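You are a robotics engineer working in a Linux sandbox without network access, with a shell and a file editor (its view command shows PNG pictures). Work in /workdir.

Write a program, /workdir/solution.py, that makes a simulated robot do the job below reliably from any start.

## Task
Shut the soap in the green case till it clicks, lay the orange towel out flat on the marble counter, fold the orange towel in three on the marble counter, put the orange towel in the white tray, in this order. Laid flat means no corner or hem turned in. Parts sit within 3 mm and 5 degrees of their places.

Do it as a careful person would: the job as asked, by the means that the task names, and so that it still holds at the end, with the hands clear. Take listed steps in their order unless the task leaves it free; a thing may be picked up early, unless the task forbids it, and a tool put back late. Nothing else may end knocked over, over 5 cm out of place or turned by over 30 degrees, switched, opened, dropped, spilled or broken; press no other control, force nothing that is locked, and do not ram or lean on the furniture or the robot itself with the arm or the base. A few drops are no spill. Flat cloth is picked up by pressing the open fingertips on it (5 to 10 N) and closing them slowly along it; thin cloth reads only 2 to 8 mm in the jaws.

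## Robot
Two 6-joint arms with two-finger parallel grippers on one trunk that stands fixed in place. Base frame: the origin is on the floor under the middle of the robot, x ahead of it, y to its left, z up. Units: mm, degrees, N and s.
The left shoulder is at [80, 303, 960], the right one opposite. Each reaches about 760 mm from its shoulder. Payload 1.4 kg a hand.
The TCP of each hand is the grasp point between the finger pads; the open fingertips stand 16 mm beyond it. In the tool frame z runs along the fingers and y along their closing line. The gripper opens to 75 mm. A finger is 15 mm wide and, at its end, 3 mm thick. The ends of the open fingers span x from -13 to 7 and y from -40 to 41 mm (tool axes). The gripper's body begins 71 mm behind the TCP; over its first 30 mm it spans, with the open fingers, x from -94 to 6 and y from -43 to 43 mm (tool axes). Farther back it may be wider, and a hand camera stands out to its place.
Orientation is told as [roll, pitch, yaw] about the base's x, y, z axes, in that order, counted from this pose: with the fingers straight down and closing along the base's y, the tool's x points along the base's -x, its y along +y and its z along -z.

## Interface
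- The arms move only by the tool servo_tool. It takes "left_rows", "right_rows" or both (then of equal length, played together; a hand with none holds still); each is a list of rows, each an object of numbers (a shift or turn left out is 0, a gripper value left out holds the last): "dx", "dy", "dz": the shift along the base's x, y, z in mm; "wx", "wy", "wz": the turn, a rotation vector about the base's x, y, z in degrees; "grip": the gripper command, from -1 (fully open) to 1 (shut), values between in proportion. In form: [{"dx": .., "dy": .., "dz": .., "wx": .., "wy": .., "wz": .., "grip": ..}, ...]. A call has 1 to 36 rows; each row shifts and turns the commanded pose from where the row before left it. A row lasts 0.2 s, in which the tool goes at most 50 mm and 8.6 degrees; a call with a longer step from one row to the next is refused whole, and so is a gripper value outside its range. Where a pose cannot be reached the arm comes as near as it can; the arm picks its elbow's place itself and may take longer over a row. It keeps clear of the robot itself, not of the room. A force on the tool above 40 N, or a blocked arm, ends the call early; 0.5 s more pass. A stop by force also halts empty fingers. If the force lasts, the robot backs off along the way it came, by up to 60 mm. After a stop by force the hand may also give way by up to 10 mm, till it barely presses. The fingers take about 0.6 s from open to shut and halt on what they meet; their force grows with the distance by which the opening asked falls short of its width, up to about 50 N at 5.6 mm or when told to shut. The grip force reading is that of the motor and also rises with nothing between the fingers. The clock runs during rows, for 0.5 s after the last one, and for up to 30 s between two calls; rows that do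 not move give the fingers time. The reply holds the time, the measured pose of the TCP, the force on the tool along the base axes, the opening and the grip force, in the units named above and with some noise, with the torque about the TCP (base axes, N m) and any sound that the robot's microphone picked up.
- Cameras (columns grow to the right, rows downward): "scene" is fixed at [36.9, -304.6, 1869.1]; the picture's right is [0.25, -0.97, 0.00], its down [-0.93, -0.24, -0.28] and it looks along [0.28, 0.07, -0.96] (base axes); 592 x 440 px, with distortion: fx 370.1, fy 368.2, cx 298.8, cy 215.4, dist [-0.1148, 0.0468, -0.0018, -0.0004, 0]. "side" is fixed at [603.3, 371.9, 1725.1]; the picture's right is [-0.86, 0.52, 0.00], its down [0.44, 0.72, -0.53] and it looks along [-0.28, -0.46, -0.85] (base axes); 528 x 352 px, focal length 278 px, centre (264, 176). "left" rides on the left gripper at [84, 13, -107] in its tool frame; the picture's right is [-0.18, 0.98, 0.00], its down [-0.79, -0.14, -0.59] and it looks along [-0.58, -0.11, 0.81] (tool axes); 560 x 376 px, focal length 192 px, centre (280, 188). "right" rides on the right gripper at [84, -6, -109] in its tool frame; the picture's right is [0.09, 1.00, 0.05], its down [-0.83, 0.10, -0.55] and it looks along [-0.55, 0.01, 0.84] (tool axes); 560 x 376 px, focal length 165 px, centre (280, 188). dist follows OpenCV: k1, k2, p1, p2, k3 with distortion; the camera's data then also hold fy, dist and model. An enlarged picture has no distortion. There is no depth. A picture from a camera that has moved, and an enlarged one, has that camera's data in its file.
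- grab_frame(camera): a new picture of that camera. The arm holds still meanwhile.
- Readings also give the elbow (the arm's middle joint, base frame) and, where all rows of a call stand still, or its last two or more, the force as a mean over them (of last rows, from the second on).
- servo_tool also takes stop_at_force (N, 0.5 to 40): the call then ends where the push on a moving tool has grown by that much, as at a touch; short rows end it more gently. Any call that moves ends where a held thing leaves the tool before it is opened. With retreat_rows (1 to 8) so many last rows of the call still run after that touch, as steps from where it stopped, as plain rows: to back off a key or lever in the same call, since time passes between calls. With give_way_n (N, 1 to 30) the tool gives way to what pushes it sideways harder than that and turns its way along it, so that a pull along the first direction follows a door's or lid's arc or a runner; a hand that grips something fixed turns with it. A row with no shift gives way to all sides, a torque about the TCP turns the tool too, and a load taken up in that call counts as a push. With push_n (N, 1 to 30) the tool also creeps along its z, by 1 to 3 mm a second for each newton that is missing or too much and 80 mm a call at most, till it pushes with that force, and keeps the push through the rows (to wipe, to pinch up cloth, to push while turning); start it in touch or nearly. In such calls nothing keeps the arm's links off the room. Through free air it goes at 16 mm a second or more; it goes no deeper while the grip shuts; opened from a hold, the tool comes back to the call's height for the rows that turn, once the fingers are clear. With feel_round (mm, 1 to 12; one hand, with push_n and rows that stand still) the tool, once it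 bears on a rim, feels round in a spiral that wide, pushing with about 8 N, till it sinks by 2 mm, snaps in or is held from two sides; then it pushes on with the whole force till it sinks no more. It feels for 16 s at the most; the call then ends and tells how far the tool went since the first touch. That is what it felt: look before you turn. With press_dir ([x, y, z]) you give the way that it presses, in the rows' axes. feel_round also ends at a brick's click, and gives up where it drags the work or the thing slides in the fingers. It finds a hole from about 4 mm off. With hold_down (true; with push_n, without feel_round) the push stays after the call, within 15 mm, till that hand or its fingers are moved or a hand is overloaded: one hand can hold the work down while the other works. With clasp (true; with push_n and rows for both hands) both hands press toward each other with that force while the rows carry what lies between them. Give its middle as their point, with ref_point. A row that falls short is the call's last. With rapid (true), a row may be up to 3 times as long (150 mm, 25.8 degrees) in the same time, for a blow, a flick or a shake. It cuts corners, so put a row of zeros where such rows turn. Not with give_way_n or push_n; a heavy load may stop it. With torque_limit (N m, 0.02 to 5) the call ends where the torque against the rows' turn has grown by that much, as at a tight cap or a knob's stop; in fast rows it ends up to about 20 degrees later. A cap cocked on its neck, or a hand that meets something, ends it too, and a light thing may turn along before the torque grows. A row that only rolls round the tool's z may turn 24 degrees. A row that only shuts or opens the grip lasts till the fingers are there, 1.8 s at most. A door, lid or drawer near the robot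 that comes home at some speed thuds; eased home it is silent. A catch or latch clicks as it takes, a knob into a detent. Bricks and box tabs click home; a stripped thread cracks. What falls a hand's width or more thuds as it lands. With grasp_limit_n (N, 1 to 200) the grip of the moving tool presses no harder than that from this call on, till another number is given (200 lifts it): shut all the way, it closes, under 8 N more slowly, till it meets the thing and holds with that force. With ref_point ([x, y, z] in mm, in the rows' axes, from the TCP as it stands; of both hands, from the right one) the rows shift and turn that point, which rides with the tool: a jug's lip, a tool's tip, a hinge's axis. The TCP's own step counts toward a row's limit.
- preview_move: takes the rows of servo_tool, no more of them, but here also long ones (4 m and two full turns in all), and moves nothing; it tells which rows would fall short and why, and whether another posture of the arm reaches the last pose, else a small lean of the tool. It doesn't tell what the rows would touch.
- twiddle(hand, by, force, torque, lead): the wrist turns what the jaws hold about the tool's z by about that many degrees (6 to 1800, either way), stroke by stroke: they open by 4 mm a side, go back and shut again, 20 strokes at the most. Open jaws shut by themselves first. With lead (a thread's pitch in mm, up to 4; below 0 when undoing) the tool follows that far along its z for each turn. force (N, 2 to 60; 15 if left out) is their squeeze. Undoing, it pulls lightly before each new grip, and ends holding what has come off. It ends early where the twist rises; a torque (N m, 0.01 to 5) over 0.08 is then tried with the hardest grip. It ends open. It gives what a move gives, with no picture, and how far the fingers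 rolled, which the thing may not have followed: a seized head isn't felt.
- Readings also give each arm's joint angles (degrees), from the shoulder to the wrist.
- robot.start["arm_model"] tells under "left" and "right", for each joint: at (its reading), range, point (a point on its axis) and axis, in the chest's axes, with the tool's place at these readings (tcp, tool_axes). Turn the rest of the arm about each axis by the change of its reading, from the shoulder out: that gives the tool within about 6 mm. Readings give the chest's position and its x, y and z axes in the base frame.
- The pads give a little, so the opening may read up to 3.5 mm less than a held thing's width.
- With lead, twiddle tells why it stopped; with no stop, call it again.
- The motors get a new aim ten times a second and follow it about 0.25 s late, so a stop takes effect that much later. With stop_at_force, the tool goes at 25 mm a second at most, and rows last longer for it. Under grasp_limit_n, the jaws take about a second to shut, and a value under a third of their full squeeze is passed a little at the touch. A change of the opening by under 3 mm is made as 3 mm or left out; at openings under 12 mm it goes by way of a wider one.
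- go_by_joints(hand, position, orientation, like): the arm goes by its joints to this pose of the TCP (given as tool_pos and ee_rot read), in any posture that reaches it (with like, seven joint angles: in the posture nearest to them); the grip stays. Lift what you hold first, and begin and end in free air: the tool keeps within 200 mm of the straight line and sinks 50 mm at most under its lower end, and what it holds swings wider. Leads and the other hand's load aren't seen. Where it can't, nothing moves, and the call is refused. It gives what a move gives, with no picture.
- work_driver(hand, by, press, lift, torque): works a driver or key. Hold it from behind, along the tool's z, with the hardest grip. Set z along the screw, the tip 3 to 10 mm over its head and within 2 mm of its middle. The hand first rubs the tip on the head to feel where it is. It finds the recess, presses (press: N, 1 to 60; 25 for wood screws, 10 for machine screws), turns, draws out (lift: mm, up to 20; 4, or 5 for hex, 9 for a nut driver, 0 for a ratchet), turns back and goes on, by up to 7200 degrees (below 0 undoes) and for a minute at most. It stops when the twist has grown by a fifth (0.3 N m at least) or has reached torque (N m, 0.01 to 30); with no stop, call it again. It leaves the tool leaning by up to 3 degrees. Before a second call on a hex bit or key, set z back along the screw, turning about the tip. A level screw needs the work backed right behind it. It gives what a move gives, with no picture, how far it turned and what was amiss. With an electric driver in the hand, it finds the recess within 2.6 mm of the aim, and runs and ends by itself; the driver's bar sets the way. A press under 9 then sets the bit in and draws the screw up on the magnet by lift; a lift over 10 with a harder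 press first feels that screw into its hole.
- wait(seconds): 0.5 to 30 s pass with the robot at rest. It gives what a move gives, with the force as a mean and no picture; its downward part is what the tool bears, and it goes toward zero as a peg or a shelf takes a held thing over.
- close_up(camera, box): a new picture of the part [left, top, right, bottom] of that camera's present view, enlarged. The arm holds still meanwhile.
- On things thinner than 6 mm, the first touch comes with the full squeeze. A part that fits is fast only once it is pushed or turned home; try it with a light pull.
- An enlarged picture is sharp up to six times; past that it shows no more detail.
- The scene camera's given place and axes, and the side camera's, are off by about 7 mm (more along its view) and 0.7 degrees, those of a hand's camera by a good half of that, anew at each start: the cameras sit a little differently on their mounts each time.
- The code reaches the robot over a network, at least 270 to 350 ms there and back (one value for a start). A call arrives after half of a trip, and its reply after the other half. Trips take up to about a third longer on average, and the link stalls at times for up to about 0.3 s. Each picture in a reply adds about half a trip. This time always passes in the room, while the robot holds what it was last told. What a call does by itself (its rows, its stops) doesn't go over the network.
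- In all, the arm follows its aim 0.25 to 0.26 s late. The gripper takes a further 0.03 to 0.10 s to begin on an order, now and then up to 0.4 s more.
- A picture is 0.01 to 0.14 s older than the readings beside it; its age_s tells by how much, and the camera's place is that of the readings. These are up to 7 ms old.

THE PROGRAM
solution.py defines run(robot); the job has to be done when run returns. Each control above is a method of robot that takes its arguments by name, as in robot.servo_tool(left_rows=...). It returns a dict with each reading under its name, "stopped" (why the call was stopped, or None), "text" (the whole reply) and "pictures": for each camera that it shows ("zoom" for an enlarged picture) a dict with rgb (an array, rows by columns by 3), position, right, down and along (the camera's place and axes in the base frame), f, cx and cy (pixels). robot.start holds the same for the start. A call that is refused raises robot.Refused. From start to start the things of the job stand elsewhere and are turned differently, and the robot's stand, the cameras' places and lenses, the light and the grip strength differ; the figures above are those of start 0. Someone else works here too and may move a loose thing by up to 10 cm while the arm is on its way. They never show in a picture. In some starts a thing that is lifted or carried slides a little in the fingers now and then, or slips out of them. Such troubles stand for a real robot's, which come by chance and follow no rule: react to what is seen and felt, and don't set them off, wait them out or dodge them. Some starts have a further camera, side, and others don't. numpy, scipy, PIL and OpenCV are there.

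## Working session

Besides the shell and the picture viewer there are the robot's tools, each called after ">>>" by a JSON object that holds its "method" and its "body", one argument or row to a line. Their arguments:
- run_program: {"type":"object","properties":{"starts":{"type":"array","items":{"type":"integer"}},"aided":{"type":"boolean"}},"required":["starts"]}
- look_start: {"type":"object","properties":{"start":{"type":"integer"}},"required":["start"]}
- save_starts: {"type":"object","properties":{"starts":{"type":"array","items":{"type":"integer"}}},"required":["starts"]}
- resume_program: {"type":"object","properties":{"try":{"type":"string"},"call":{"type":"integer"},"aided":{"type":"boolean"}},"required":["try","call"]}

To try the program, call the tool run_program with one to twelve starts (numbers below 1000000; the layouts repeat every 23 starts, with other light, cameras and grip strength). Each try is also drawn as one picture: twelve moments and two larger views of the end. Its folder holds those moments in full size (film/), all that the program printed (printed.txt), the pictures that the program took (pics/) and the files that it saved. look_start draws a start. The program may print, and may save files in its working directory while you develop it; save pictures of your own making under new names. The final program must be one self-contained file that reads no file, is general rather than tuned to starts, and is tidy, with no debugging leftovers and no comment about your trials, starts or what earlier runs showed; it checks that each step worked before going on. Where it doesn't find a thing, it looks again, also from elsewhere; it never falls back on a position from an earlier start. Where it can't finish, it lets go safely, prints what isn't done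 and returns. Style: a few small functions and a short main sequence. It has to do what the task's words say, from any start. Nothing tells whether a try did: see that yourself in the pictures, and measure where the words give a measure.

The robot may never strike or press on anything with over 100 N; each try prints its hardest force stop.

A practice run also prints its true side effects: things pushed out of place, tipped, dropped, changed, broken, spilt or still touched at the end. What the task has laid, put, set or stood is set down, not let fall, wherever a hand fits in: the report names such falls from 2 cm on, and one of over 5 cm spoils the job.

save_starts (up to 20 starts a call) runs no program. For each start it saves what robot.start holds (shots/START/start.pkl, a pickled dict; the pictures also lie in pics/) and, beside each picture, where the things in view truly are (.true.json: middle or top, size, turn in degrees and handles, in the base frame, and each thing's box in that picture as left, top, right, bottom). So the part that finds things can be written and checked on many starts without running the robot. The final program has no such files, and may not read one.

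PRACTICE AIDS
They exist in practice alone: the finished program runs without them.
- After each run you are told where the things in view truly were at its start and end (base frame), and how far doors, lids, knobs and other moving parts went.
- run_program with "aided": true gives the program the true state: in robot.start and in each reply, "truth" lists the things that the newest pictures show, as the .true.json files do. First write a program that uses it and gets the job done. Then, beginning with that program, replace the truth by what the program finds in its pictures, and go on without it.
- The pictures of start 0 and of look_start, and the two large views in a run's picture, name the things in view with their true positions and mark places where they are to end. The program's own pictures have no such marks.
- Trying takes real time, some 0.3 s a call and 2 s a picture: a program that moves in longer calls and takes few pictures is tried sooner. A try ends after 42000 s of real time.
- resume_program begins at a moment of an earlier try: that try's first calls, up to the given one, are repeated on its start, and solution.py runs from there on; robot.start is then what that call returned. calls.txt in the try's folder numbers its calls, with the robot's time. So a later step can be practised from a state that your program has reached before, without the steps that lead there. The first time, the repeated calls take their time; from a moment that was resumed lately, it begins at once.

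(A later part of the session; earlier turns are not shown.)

```bash
cd /workdir && for s in 1 2 5 12 13 14; do echo == $s; grep -E "pinch|stopped|LOOK|\|" runs/019_start$s/log.txt | sed 's/err \[.*\]//; s/\[\[.*//' | cut -c1-130; done
```

```text
== 1
LOOK d1 31810 0.33 812.0 
  pinch right at [ 128. -393.] yaw 79 lean 0  11.1 c0 34 w 7.0
LOOK d3 32027 0.33 817.0 
  pinch left at [100. -30.] yaw -39 lean 20  9.9 c0 47 w 6.2
  pinch right at [ 191. -238.] yaw 3 lean 40  7.5 c2 32 w 2.9
192 2 | 208 4 | 224 7 | 240 12 | 256 20 | 
LOOK d8 46765 0.48 803.0 
  pinch left at [194.  35.] yaw -61 lean 20  6.0 c0 34 w 4.6
  pinch right at [  41. -185.] yaw 10 lean 20  15.5 c1 34 w 0.0
LOOK d11 47330 0.49 803.0 
  pinch left at [203.  34.] yaw -121 lean 10  7.5 c0 43 w 5.5
  pinch right at [  44. -185.] yaw 0 lean 20  14.6 c1 31 w 0.0
LOOK d14 47892 0.49 803.0 
  pinch left at [206.  26.] yaw -100 lean 20  6.9 c0 41 w 6.6
  pinch right at [  45. -189.] yaw 10 lean 20  13.0 c1 33 w 1.8
stopped: stopped in row 3 (right hand): the held thing left the tool; the commanded 
LOOK d17 52944 0.54 809.0 
  pinch right at [  44. -188.] yaw 10 lean 20  13.7 c1 38 w 3.5
== 2
LOOK d1 35103 0.36 821.0 
  pinch right at [  69. -368.] yaw -129 lean 0  9.1 c3 27 w 3.9
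LOOK d3 40189 0.41 811.0 
  pinch left at [127.  91.] yaw 42 lean 0  8.1 c3 37 w 6.5
  pinch right at [  98. -245.] yaw -36 lean 0  10.1 c1 11 w 6.0
LOOK d8 45094 0.46 809.0 
  pinch left at [211.  69.] yaw 15 lean 0  4.5 c3 36 w 7.8
  pinch right at [ 210. -215.] yaw -33 lean 0  7.6 c1 46 w 4.4
LOOK d13 48856 0.5 815.0 
  pinch left at [187.  55.] yaw 53 lean 0  7.4 c3 46 w 8.3
  pinch right at [  32. -182.] yaw 50 lean 20  17.1 c2 28 w 4.4
LOOK d18 57975 0.59 812.0 
  pinch left at [99. 86.] yaw -74 lean 20  9.2 c0 31 w 4.2
  pinch right at [  39. -205.] yaw 53 lean 20  15.7 c1 31 w 3.6
stopped: stopped in row 8 (right hand): the held thing left the tool; the commanded 
LOOK d22 61172 0.63 815.0 
  pinch left at [ 78. 153.] yaw -76 lean 20  10.4 c0 32 w 3.6
  pinch right at [ 123. -215.] yaw -72 lean 0  8.2 c2 32 w 0.0
== 5
LOOK d1 32405 0.33 820.0 
  pinch right at [  77. -371.] yaw 83 lean 0  12.1 c0 54 w 3.0
LOOK d3 36072 0.37 818.0 
  pinch left at [108. -42.] yaw 70 lean 0  9.2 c0 47 w 4.4
  pinch right at [ 201. -255.] yaw 62 lean 40  6.6 c2 12 w 3.3
198 2 | 214 2 | 230 2 | 246 3 | 262 7 | 278 12 | 294 20 | 
LOOK d8 56851 0.58 803.0 
  pinch left at [  62. -113.] yaw -156 lean 0  6.2 c3 41 w 3.0
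  pinch right at [ 209. -339.] yaw -89 lean 0  7.1 c2 14 w 4.1
236 -17 | 252 -14 | 268 -16 | 284 -12 | 300 -16 | 316 -13 | 332 0 | 348 -2 | 364 8 | 380 12 | 396 27 | 
stopped: stopped in row 2 (left hand): the force on the tool passed its limit at 56 
LOOK d12 66271 0.7 775.0 
  pinch left at [143. -31.] yaw 43 lean 0  25.2 c3 46 w 4.1
  pinch right at [ 124. -378.] yaw -55 lean 0  6.5 c2 27 w 0.0
LOOK d15 65071 0.67 801.0 
  pinch right at [ 124. -255.] yaw -57 lean 0  6.5 c2 24 w 4.1
LOOK d17 48153 0.5 797.0 
  pinch right at [ 96. -40.] yaw 112 lean 0  8.1 c2 63 w 4.1
== 12
LOOK d1 32288 0.33 812.0 
  pinch right at [  42. -426.] yaw 17 lean 20  5.8 c3 32 w 3.7
stopped: stopped in row 6 (right hand): the held thing left the tool; the commanded 
LOOK d3 37162 0.38 812.0 
  pinch right at [  39. -479.] yaw -131 lean 0  7.1 c3 34 w 3.7
LOOK d5 48058 0.5 784.0 
  pinch right at [107.  32.] yaw 153 lean 0  5.7 c3 34 w 7.7
LOOK d7 41351 0.43 796.0 
  pinch right at [125.  58.] yaw -7 lean 20  5.2 c3 31 w 5.4
LOOK d9 46363 0.49 804.0 
  pinch left at [103.  66.] yaw 82 lean 5  5.7 c3 29 w 4.1
  pinch right at [ 165. -230.] yaw 8 lean 10  7.1 c2 72 w 7.4
268 -3 | 284 -6 | 300 -4 | 316 -4 | 332 -1 | 348 2 | 364 5 | 380 11 | 396 20 | 
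LOOK d14 35613 0.4 797.0 
  pinch left at [217.  50.] yaw -64 lean 25  6.0 c3 28 w 4.6
  pinch right at [ 214. -306.] yaw -31 lean 20  5.0 c2 46 w 2.8
321 -3 | 337 1 | 353 1 | 369 7 | 385 5 | 401 16 | 
== 13
LOOK d1 32086 0.33 812.0 
  pinch right at [  59. -379.] yaw 20 lean 20  10.3 c3 48 w 1.2
stopped: stopped in row 3 (right hand): the held thing left the tool; the commanded 
LOOK d3 32652 0.34 811.0 
  pinch right at [  68. -391.] yaw -132 lean 0  8.6 c3 53 w 3.9
LOOK d5 27064 0.29 811.0 
  pinch right at [91. 78.] yaw 163 lean 0  6.4 c3 41 w 8.2
LOOK d7 32677 0.34 804.0 
  pinch right at [138.  96.] yaw -15 lean 10  5.9 c3 15 w 0.4
LOOK d9 33633 0.36 803.0 
  pinch left at [147.  98.] yaw 2 lean 0  4.9 c3 19 w 3.5
  pinch right at [ 167. -188.] yaw -8 lean 0  5.9 c1 37 w 3.9
stopped: stopped in row 6 (left hand): the held thing left the tool; the commanded p
LOOK d13 34898 0.36 795.0 
  pinch left at [174.  93.] yaw 35 lean 0  6.5 c3 42 w 6.2
  pinch right at [ 119. -224.] yaw 19 lean 20  10.9 c2 46 w 9.0
== 14
LOOK d1 34511 0.34 824.0 
  pinch right at [  46. -405.] yaw 8 lean 20  10.7 c3 17 w 3.4
stopped: stopped in row 5 (right hand): the held thing left the tool; the commanded 
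LOOK d3 37230 0.39 820.0 
  pinch right at [  13. -408.] yaw -139 lean 0  9.2 c3 22 w 1.2
stopped: stopped in row 3 (right hand): the held thing left the tool; the commanded 
LOOK d5 37750 0.39 818.0 
  pinch right at [  16. -411.] yaw -139 lean 0  9.7 c3 24 w 1.1
stopped: stopped in row 3 (right hand): the held thing left the tool; the commanded 
LOOK d7 38038 0.39 818.0 
  pinch right at [  19. -416.] yaw -141 lean 0  10.9 c3 26 w 0.0
LOOK d9 38188 0.4 817.0 
  pinch right at [  16. -417.] yaw -140 lean 0  8.2 c3 21 w 3.9
LOOK d11 37640 0.39 824.0 
  pinch left at [120.  34.] yaw 45 lean 0  8.4 c0 21 w 8.5
  pinch right at [ 106. -260.] yaw -110 lean 0  7.8 c1 27 w 1.3
stopped: stopped in row 3 (right hand): the held thing left the tool; the commanded 
```

```bash
cd /workdir && ls && wc -l src/*.py dev/*.py && cat src/a_arm.py
```

```text
dev
pics
runs
shots
solution.py
src
start0
v
  196 src/a_arm.py
  189 src/b_see.py
  138 src/c_counter.py
  164 src/d_towel.py
   44 dev/dbg.py
   37 dev/exp_flat1.py
   12 dev/exp_flat2.py
   22 dev/geo.py
   24 dev/hooks.py
   53 dev/lib.py
   12 dev/mont.py
   11 dev/sheet.py
   12 dev/sheet2.py
    9 dev/t1.py
   18 dev/t2.py
   10 dev/t3.py
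    9 dev/t4.py
   27 dev/t5.py
   15 dev/t6.py
   14 dev/t7.py
 1016 total
from collections import namedtuple

import cv2
import numpy as np
from scipy import ndimage, optimize
from scipy.spatial.transform import Rotation
from hooks import DBG

UP = np.array([0.0, 0.0, 1.0])
DOWN = np.diag([-1.0, 1.0, -1.0])            # tool axes with the fingers straight down
TIP = 16.0                                   # the fingertips stand this far beyond the TCP
UPPER_ARM, FOREARM, WRIST, ELBOW_KINK = 264.0, 252.2, 74.0, 13.76
WRIST_TO_TIP = np.array([44.0, 0.0, 166.3 + TIP])
LOW = np.array([-140.0, -80.0, 30.0, -84.0, -84.0, -114.0])     # usable joint ranges
HIGH = np.array([140.0, 112.0, 165.0, 86.0, 84.0, 114.0])
FRICTION = np.array([0.28, 0.8, 0.6, 0.55, 0.5, 0.38])          # how far each joint trails its command


class Failed(Exception):
    """A step could not be done."""


# ---------------------------------------------------------------- geometry and arms

def rot(vector):
    return Rotation.from_rotvec(vector, degrees=True).as_matrix()


def rotvec(matrix):
    return Rotation.from_matrix(matrix).as_rotvec(degrees=True)


def unit(vector):
    return np.asarray(vector, float) / max(np.linalg.norm(vector), 1e-9)


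def heading(vector):
    return np.degrees(np.arctan2(vector[1], vector[0]))


def toward(degrees):
    return np.array([np.cos(np.radians(degrees)), np.sin(np.radians(degrees)), 0.0])


def wrapped(degrees, period=360):
    return (degrees + period / 2) % period - period / 2


def tool_axes(yaw, lean=0.0, lean_heading=None):
    """Fingers down and turned by yaw, then leaning so that they point toward lean_heading (or yaw)."""
    return rot(toward((yaw if lean_heading is None else lean_heading) - 90) * lean) @ rot(UP * yaw) @ DOWN


def arm_joints(tip, axes):
    """Joint angles that put the fingertips at tip, counted from the arm's root."""
    wrist = tip - axes @ WRIST_TO_TIP
    local = rot(-UP * heading(wrist)) @ axes
    pitch, swing = np.arctan2(local[0, 2], -local[2, 2]), np.arcsin(np.clip(local[1, 2], -1, 1))
    out, up = np.hypot(*wrist[:2]) - 20 - WRIST * np.sin(pitch), wrist[2] + WRIST * np.cos(pitch)
    bend = np.arccos(np.clip((out**2 + up**2 - UPPER_ARM**2 - FOREARM**2) / (2 * UPPER_ARM * FOREARM), -1, 1))
    shoulder = np.arctan2(out, up) - np.arctan2(FOREARM * np.sin(bend), UPPER_ARM + FOREARM * np.cos(bend))
    shoulder, bend, pitch, swing = np.degrees([shoulder, bend, pitch, swing])
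    roll = heading((rot([-swing, 0, 0]) @ rot([0, pitch, 0]) @ local @ DOWN)[:, 0])
    elbow = bend + ELBOW_KINK
    return np.array([heading(wrist), shoulder, elbow, 180 - pitch - shoulder - elbow, swing, roll])


def arm_pose(joints):
    """Place of the fingertips, counted from the arm's root, and the tool's axes."""
    turn, shoulder, elbow, wrist, swing, roll = joints
    angles = np.radians([shoulder, shoulder + elbow - ELBOW_KINK, shoulder + elbow + wrist])
    links = np.array([UPPER_ARM, FOREARM, WRIST])
    axes = rot(UP * turn) @ rot([0, shoulder + elbow + wrist - 180, 0]) @ rot([swing, 0, 0]) @ rot(UP * roll) @ DOWN
    return toward(turn) * (20 + links @ np.sin(angles)) + UP * (links @ np.cos(angles)) + axes @ WRIST_TO_TIP, axes


def grip_row(width):
    return {"grip": float(np.clip(1 - width / 37.5, -1, 1))}


class Arm:
    """One arm. Its poses are those of the fingertips; its moves make up for the friction in its joints."""

    def __init__(self, robot, side):
        self.robot, self.side, self.reply = robot, side, robot.start
        self.root = np.array([60.0, 300.0 if side == "left" else -300.0, 960.0])
        self.error = np.zeros(9)                             # of the joint readings and of the root's place
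        self.doubt = np.diag([1.0, 1, 1, 2, 2, 3, 12, 12, 12])**2
        self.bias = np.zeros(6)
        self.resync()

    def resync(self):
        self.goal, self.sent = self.pose(), self.reading()
        self.aim, self.lead = arm_joints(*self.sent), np.zeros(6)

    def reading(self, reply=None):
        reply = reply or self.reply
        axes = Rotation.from_euler("xyz", reply[self.side + "_ee_rot"], degrees=True).as_matrix() @ DOWN
        return reply[self.side + "_tool_pos"] + TIP * axes[:, 2] - self.root, axes

    def pose(self):
        return self.forward(arm_joints(*self.reading()))

    def width(self):
        return self.reply[self.side + "_gripper_width"]

    def joints(self, tip, axes):
        return arm_joints(tip - self.root - self.error[6:], axes) - self.error[:6]

    def forward(self, joints):
        tip, axes = arm_pose(joints + self.error[:6])
        return tip + self.root + self.error[6:], axes

    def correct(self, tip, axes):
        """Learns from the pose at which the tool is seen to be, by one step of a Kalman filter."""
        joints = arm_joints(*self.reading())

        def miss(change):
            place, turn = self.forward(joints + change[:6])
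            return np.r_[place + change[6:] - tip, rotvec(turn @ axes.T)]

        slope = np.array([miss(change) - miss(-change) for change in np.eye(9)]).T / 2
        doubt = self.doubt + np.diag([0.1] * 6 + [2.0] * 3)**2
        gain = doubt @ slope.T @ np.linalg.inv(slope @ doubt @ slope.T + np.diag([0.7] * 3 + [0.3] * 3)**2)
        self.error -= gain @ miss(np.zeros(9))
        self.doubt = doubt - gain @ slope @ doubt
        self.goal = self.forward(self.aim)

    def slack(self, tip, axes):
        """Degrees left to the nearest joint limit; negative out of reach."""
        joints = self.joints(tip, axes)
        return min((joints - LOW).min(), (HIGH - joints).min())

    def rows_to(self, joints):
        tip, axes = arm_pose(joints + self.lead + self.bias)
        step = np.r_[tip - self.sent[0] - TIP * (axes - self.sent[1])[:, 2], rotvec(axes @ self.sent[1].T)]
        count = int(max(np.linalg.norm(step[:3]) / 49, np.linalg.norm(step[3:]) / 8.5)) + 1
        self.sent = tip, axes
        return [dict(zip(("dx", "dy", "dz", "wx", "wy", "wz"), map(float, step / count)))] * count

    def through(self, postures):
        """Rows that take the joints through these postures."""
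        rows = []
        for joints in np.clip(postures, LOW - 1, HIGH + 1):
            self.lead = np.clip(self.lead + 8 * (joints - self.aim), -FRICTION, FRICTION)
            self.aim = joints
            rows += self.rows_to(joints)
        self.goal = self.forward(self.aim)
        return rows

    def line(self, tip, axes=None, speed=200.0):
        """Rows for a straight move from the last goal."""
        start, start_axes = self.goal
        shift, turn = tip - start, np.zeros(3) if axes is None else rotvec(axes @ start_axes.T)
        count = int(max(np.linalg.norm(shift) / (0.2 * speed), np.linalg.norm(turn) / 7)) + 1
        return self.through([self.joints(start + shift * s, rot(turn * s) @ start_axes)
                             for s in np.arange(1, count + 1) / count])

    def swing_to(self, joints):
        """Rows for a move by the joints, for long ways through free air."""
        count = int(np.max(np.abs(joints - self.aim) / [6, 6, 6, 7, 7, 7.5])) + 1
        return self.through(np.linspace(self.aim, joints, count + 1)[1:])

    def play(self, rows, **options):
        return together([self], [rows], **options)

    def move(self, tip, axes=None, speed=200.0):
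        return self.play(self.line(tip, axes, speed))

    def settle(self, within=1.0, tries=4):
        """Nudges the joints until the tool reads as being at its goal."""
        for _ in range(tries):
            if np.linalg.norm(self.pose()[0] - self.goal[0]) < within:
                return
            error = self.aim - arm_joints(*self.reading())
            lagging = error * self.lead > 0
            self.bias += np.where(lagging, 0.8, 0.3) * error
            self.lead = np.where(np.abs(error) > 0.1, np.sign(error) * FRICTION * np.where(lagging, 1, .8), self.lead)
            self.play(self.rows_to(self.aim) + [{}])


def together(arms, row_lists, **options):
    """Runs rows on these arms at once; tells whether they ran to their end."""
    count = max(map(len, row_lists))
    for first in range(0, count, 36):
        rows = {arm.side + "_rows": (rows + [{}] * count)[first:min(first + 36, count)]
                for arm, rows in zip(arms, row_lists)}
        reply = arms[0].robot.servo_tool(**rows, **options)
        for arm in arms:
            arm.reply = reply
        if reply["stopped"]:
            print("stopped:", reply["stopped"][:75])
            for arm in arms:
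                arm.resync()
            return False
    return True
```

```bash
cd /workdir && cat src/b_see.py src/c_counter.py
```

```text
from a_arm import *


# ---------------------------------------------------------------- pictures

def project(camera, points):
    """Pixel coordinates of points in the base frame."""
    local = (np.asarray(points, float) - camera["position"]) @ camera_axes(camera)
    x, y = (local[..., i] / np.maximum(local[..., 2], 1.0) for i in (0, 1))
    if "dist" in camera:
        k1, k2, p1, p2, k3 = camera["dist"]
        r = np.minimum(x * x + y * y, 2.0)
        gain = 1 + k1 * r + k2 * r**2 + k3 * r**3
        x, y = x * gain + 2 * p1 * x * y + p2 * (r + 2 * x * x), y * gain + p1 * (r + 2 * y * y) + 2 * p2 * x * y
    return np.stack([camera["f"] * x + camera["cx"], camera.get("fy", camera["f"]) * y + camera["cy"]], -1) - 0.5


def camera_axes(camera):
    return np.column_stack([camera["right"], camera["down"], camera["along"]])


def sample(image, pixels):
    pixels = np.asarray(pixels, np.float32)
    return cv2.remap(image, pixels[..., 0], pixels[..., 1], cv2.INTER_LINEAR, borderMode=cv2.BORDER_REPLICATE)


def in_picture(camera, pixels, margin=0):
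    return np.all((pixels >= margin) & (pixels <= np.array(camera["rgb"].shape[1::-1]) - 1 - margin), -1)


class TopView:
    """Pictures laid onto a level plane round a point; columns run along x, rows along y."""

    def __init__(self, middle, half, step):
        self.origin, self.step = np.asarray(middle, float) - np.r_[np.broadcast_to(half, 2), 0], step
        columns, rows = (2 * np.broadcast_to(half, 2) / step).astype(int)
        self.points = self.place(np.stack(np.meshgrid(np.arange(columns), np.arange(rows)), -1))
        self.rgb = np.zeros((rows, columns, 3), np.float32)
        self.seen = np.zeros((rows, columns), bool)

    def add(self, camera):
        pixels = project(camera, self.points)
        new = in_picture(camera, pixels, 1) & ~self.seen
        self.rgb[new] = sample(camera["rgb"], pixels)[new]
        self.seen |= new
        return self

    def place(self, pixels):
        pixels = np.asarray(pixels, float)
        return self.origin + self.step * np.concatenate([pixels, 0 * pixels[..., :1]], -1)

    def pixel(self, points):
        return (np.asarray(points)[..., :2] - self.origin[:2]) / self.step


def survey(robot, middle, half, step=1.0):
    """A sharp top view, pieced together from close-ups of the scene camera."""
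    view, scene = TopView(middle, half, step), robot.start["pictures"]["scene"]
    size = np.array(scene["rgb"].shape[1::-1], float)
    tile = 0.9 * size * min(1.0, step * scene["f"] / np.linalg.norm(scene["position"] - middle))
    pixels = project(scene, view.points[::8, ::8]).reshape(-1, 2)
    pixels = pixels[in_picture(scene, pixels)]
    if len(pixels) == 0:
        return view
    low, high = np.maximum(pixels.min(0) - 4, 0), np.minimum(pixels.max(0) + 4, size)
    tile = (high - low) / np.ceil((high - low) / tile - 0.15).clip(1)
    for cell in np.unique((pixels - low) // tile, axis=0):
        box = np.r_[np.maximum(low + cell * tile - 3, 0), np.minimum(low + (cell + 1) * tile + 3, size)]
        view.add(robot.close_up(camera="scene", box=box.tolist())["pictures"]["zoom"])
    return view


def blur(image, sigma):
    return cv2.GaussianBlur(np.asarray(image, np.float32), (0, 0), sigma)


def grown(mask, radius):
    """The mask grown by so many pixels; shrunk if the radius is negative."""
    if radius < 0:
        return ~grown(~mask, -radius)
    return cv2.distanceTransform((~mask).astype(np.uint8), cv2.DIST_L2, 5) <= radius


def blobs(mask, least=1):
    """The connected parts of a mask with at least so many pixels, largest first."""
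    _, labels, stats, _ = cv2.connectedComponentsWithStats(mask.astype(np.uint8))
    return [labels == i for i in 1 + np.argsort(-stats[1:, 4]) if stats[i, 4] >= least]


def outline(mask):
    contours, _ = cv2.findContours(mask.astype(np.uint8), cv2.RETR_EXTERNAL, cv2.CHAIN_APPROX_NONE)
    return max(contours, key=len)[:, 0].astype(np.float32)


def shades(rgb, where=None):
    """Brightness, redness (against green) and yellowness (green against blue), as logs relative to the marble."""
    logs = np.log(blur(rgb, 0.7) + 6)
    values = np.stack([logs.max(-1), logs[..., 0] - logs[..., 1], logs[..., 1] - logs[..., 2]], -1)
    pale = values.reshape(-1, 3)[::7] if where is None else values[where][::7]
    pale = pale[(np.abs(pale[:, 1] - 0.05) < 0.3) & (pale[:, 1] + pale[:, 2] < 0.5)]
    if len(pale) > 20:
        values -= np.median(pale[pale[:, 0] > np.percentile(pale[:, 0], 95) - 0.45], 0)
    return np.moveaxis(values, -1, 0)


def veins(view):
    """The marble's pattern in a top view, and where bare marble shows."""
    bright, red, yellow = shades(view.rgb, view.seen)
    bare = grown(view.seen & (bright > -0.6) & (np.abs(red) < 0.13) & (np.abs(yellow) < 0.2), -3)
    weight, tint = bare.astype(np.float32), red + yellow - 0.5 * bright
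    fine, coarse = (blur(tint * weight, s) / (blur(weight, s) + 1e-3) for s in (1.2, 5.0))
    return np.clip(fine - coarse, -0.05, 0.05) * weight, bare


def moved_camera(camera, position, axes):
    return dict(camera, position=position, right=axes[:, 0], down=axes[:, 1], along=axes[:, 2])


def match_veins(camera, chart, middle, search):
    """Pairs of places on the chart and pixels of the camera that show the same veins."""
    view, half = TopView(middle, 220, chart.step).add(camera), 18
    pattern, bare = veins(view)
    cover = cv2.blur(bare.astype(np.float32), (2 * half, 2 * half))
    padded, places, pixels = np.pad(chart.pattern, search + half), [], []
    for row in range(half, len(pattern) - half, half):
        for column in range(half, len(pattern) - half, half):
            place = view.place([column, row])
            x, y = np.round(chart.pixel(place)).astype(int)
            if cover[row, column] < 0.65 or not (0 <= y < chart.seen.shape[0] and 0 <= x < chart.seen.shape[1]):
                continue
            scores = cv2.matchTemplate(padded[y:y + 2 * (search + half), x:x + 2 * (search + half)],
                                       pattern[row - half:row + half, column - half:column + half],
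                                       cv2.TM_CCORR_NORMED)
            _, best, _, (u, v) = cv2.minMaxLoc(scores[1:-1, 1:-1])
            if best > 0.45:
                fine = [(c - a) / max(4 * b - 2 * a - 2 * c, 1e-3) for a, b, c in (scores[v + 1, u:u + 3], scores[v:v + 3, u + 1])]
                places.append(chart.place(np.array([x + u, y + v]) + 1 - search + np.clip(fine, -1, 1)))
                pixels.append(project(camera, place))
    return np.array(places), np.array(pixels)


def locate_camera(camera, chart):
    """The hand camera with its place and axes as the marble's veins tell them, or None."""
    lens = np.array([[camera["f"], 0, camera["cx"] - 0.5], [0, camera["f"], camera["cy"] - 0.5], [0, 0, 1]])
    middle = np.r_[(camera["position"] + 100 * camera["along"])[:2], chart.origin[2]]
    for search, tolerance in ((55, 5.0), (6, 2.0)):
        places, pixels = match_veins(camera, chart, middle, search)
        if len(places) < 10:
            return None
        _, good = cv2.findHomography(places[:, :2], pixels, cv2.RANSAC, tolerance, maxIters=5000)
        if good is None or good.sum() < 10:
            return None
        axes = camera_axes(camera)
        turn, shift = cv2.solvePnPRefineLM(places[good[:, 0] > 0] - middle, pixels[good[:, 0] > 0], lens, None,
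                                           cv2.Rodrigues(axes.T)[0], axes.T @ (middle - camera["position"])[:, None])
        axes = cv2.Rodrigues(turn)[0].T
        camera = moved_camera(camera, middle - axes @ shift[:, 0], axes)
        camera["matches"] = int(good.sum())
    return camera


def fingertips(camera, guesses):
    """Pixels of the two fingertips: the ends of the dark grey wedges that rise from the picture's foot."""
    bright, red, yellow = shades(camera["rgb"])
    across = unit(guesses[1] - guesses[0])
    outward, found = np.array([across[1], -across[0]]), []
    for guess in guesses:
        near = np.linalg.norm(np.indices(bright.shape)[::-1] - guess[:, None, None], axis=0) < 0.11 * camera["f"]
        dark, pale = np.percentile(bright[near], [2, 65])
        wedges = blobs(near & (np.exp(bright) < 0.6 * np.exp(dark) + 0.4 * np.exp(pale)), 100)
        if pale - dark < 0.3 or not wedges:
            return None
        points = np.argwhere(wedges[0])[:, ::-1]
        height = points @ outward
        found.append(points[height > np.sort(height)[-5] - 0.006 * camera["f"]].mean(0))
    return np.array(found)


OPEN_TIPS = np.array([[4.0, -38.3, 0.0], [4.0, 38.3, 0.0]])


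def mount_error(camera, place, axes):
    """How far the hand camera sits from its stated place, in tool axes, told by the open fingertips."""
    tips = place + OPEN_TIPS @ axes.T
    found = fingertips(camera, project(camera, tips))
    if found is None:
        return None
    fit = optimize.least_squares(lambda e: (project(camera, tips - axes @ e) - found).ravel(), np.zeros(3))
    return fit.x if np.linalg.norm(fit.x) < 30 and np.abs(fit.fun).max() < 5 else None
from b_see import *


# ---------------------------------------------------------------- the counter

def orange_cloth(view, where):
    """Mask of the largest orange thing in that part of a top view, or None."""
    _, red, yellow = shades(view.rgb, view.seen & where)
    cores = blobs(grown(view.seen & where & (red > 0.25) & (yellow > 0.1), -6 / view.step), 3000 / view.step**2)
    if not cores:
        return None
    core = max(cores, key=lambda blob: np.median(red[blob]) * blob.sum()**0.25)
    rich = (red + yellow > 0.4 * np.median((red + yellow)[core])) & (red > 0.4 * np.median(red[core]))
    rich &= view.seen & (yellow > 0.03) & grown(core, 25 / view.step)
    return ndimage.binary_fill_holes(blobs(grown(grown(rich, -1.5), 1.5))[0])


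def front_edge(view):
    """A point on the counter's front edge, and the heading that leads from it onto the counter."""
    bright, red, yellow = shades(view.rgb, view.seen)
    marble = view.seen & (bright > -0.35) & (np.abs(red) < 0.08) & (np.abs(yellow) < 0.14)
    tone = (bright - np.abs(red) - np.abs(yellow)).astype(np.float32)
    middle, best = view.points.mean((0, 1)), []
    depth, length = np.meshgrid(np.arange(-400, 200, view.step), np.arange(-700, 700, 8.0))
    for angle in np.arange(-15, 15, 0.25):
        pixels = view.pixel(middle + depth[..., None] * toward(angle) + length[..., None] * toward(angle + 90))
        tones, bare = sample(tone, pixels), sample(marble.astype(np.float32), pixels)
        inside = ndimage.uniform_filter1d(bare, 4, axis=1)[:, 7:]
        scores = (np.clip(np.abs(tones[:, 4:-3] - tones[:, :-7]) - 0.03, 0, 0.15) * inside).mean(0)
        best.append((scores.max(), angle, depth[0, scores.argmax() + 3]))
    _, angle, depth = max(best)
    return middle + depth * toward(angle), angle


class Counter:
    """The marble top, with places on it told as depth from its front edge, side along that edge, and height."""

    def __init__(self, robot):
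        self.robot = robot
        rough = TopView([500, 0, 765], (420, 1000), 3).add(robot.grab_frame(camera="scene")["pictures"]["scene"])
        self.origin, self.yaw = front_edge(rough)
        self.axes = rot(UP * self.yaw)
        places = self.local(rough.points)
        towel = orange_cloth(rough, places[..., 0] > 0)
        if towel is None:
            raise Failed("the towel is not in sight")
        self.span = self.clear_span(rough, towel)

    def at(self, depth, side, height=0.0):
        return self.origin + self.axes @ [depth, side, height]

    def local(self, points):
        return (points - self.origin) @ self.axes

    def clear_span(self, view, towel):
        """The stretch of the front edge, round the towel, behind which nothing else stands."""
        places = self.local(view.points)
        bright, red, yellow = shades(view.rgb, view.seen & (places[..., 0] > 0))
        taken = (np.abs(red + yellow) > 0.25) | (np.abs(red) > 0.2) | (bright < -0.7)
        self.things = places[grown(taken & view.seen & (places[..., 0] > 25), -1.5) & ~grown(towel, 4)]
        heap, sides = places[towel][:, 1], self.things[self.things[:, 0] < 170, 1]
        return heap.min(), sides[sides > heap.max() + 50].min(initial=heap.min() + 650)

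    def look(self):
        """A fresh top view of the clear stretch, with the towel's mask."""
        low, high = self.span
        view = survey(self.robot, self.at(170, high - 340), (250, 420), 1.0)
        depth, side, _ = np.moveaxis(self.local(view.points), -1, 0)
        view.pattern = veins(view)[0] * (depth > 20) * (side > low)
        view.towel = orange_cloth(view, depth > 0)
        self.view = view
        return view


class Hand(Arm):
    """An arm that checks by its camera where its fingertips truly are."""

    def __init__(self, robot, side):
        super().__init__(robot, side)
        self.mount = np.zeros(3)

    def yaw(self):
        return heading(self.goal[1][:, 1]) - 90

    def picture(self, points=None, margin=20):
        """A picture from the hand's camera, enlarged round these points in the tool frame if any are given."""
        if points is None:
            camera = self.robot.grab_frame(camera=self.side)["pictures"][self.side]
        else:
            whole, (tip, axes) = self.robot.start["pictures"][self.side], self.reading(self.robot.start)
            pixels = project(whole, self.root + tip + points @ axes.T)
            box = np.clip([pixels.min(0) - margin, pixels.max(0) + margin], 0, whole["rgb"].shape[1::-1])
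            camera = self.robot.close_up(camera=self.side, box=box.ravel().tolist())["pictures"]["zoom"]
        (read, read_axes), (tip, axes) = self.reading(), self.pose()
        seat = (camera["position"] - self.root - read) @ read_axes + self.mount
        return moved_camera(camera, tip + axes @ seat, axes @ read_axes.T @ camera_axes(camera))

    def find_fingertips(self):
        error = mount_error(self.picture(OPEN_TIPS, 32), *self.pose())
        if error is not None:
            self.mount = self.mount + error
        return error is not None

    def sight(self, chart):
        """Corrects the hand's pose by the marble's veins; tells whether they were recognised."""
        camera, (tip, axes) = self.picture(), self.pose()
        found = locate_camera(camera, chart)
        if found is None or found["matches"] < 30:
            print("  no sight", found and found["matches"])
            return False
        turn = rotvec(camera_axes(found) @ camera_axes(camera).T)
        shift = found["position"] + rot(turn) @ (tip - camera["position"]) - tip
        print("  sight", self.side, found["matches"], shift, turn)
        if np.linalg.norm(turn) > (2.5 if self.error.any() else 12):
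            return False
        self.correct(tip + shift, rot(turn) @ axes)
        return True

    def leaning(self, tip, axes, most=75):
        """These axes, leaned outward as far as the reach to tip demands."""
        for lean in np.arange(0, most + 1, 1.5):
            leaned = rot(toward(heading(tip - self.root) - 90) * lean) @ axes
            if self.joints(tip, leaned)[2] > LOW[2] + 8:
                break
        return leaned

    def travel(self, tip, axes, height):
        """Rows that take the fingertips up, over at this height above tip, and down to it."""
        rows, above = [], np.r_[self.goal[0][:2], tip[2] + height]
        if self.goal[0][2] < above[2] - 30:
            rows += self.line(above, self.leaning(above, self.goal[1]))
        rows += self.swing_to(self.joints(tip + height * UP, self.leaning(tip + height * UP, axes)))
        return rows + self.line(tip, axes)


def park(hands):
    """Swings the arms out to the sides, clear of the counter and of the scene camera's view."""
    together(hands, [hand.swing_to([75 * np.sign(hand.root[1]), 0, 95, 80, 0, 0]) for hand in hands])
```

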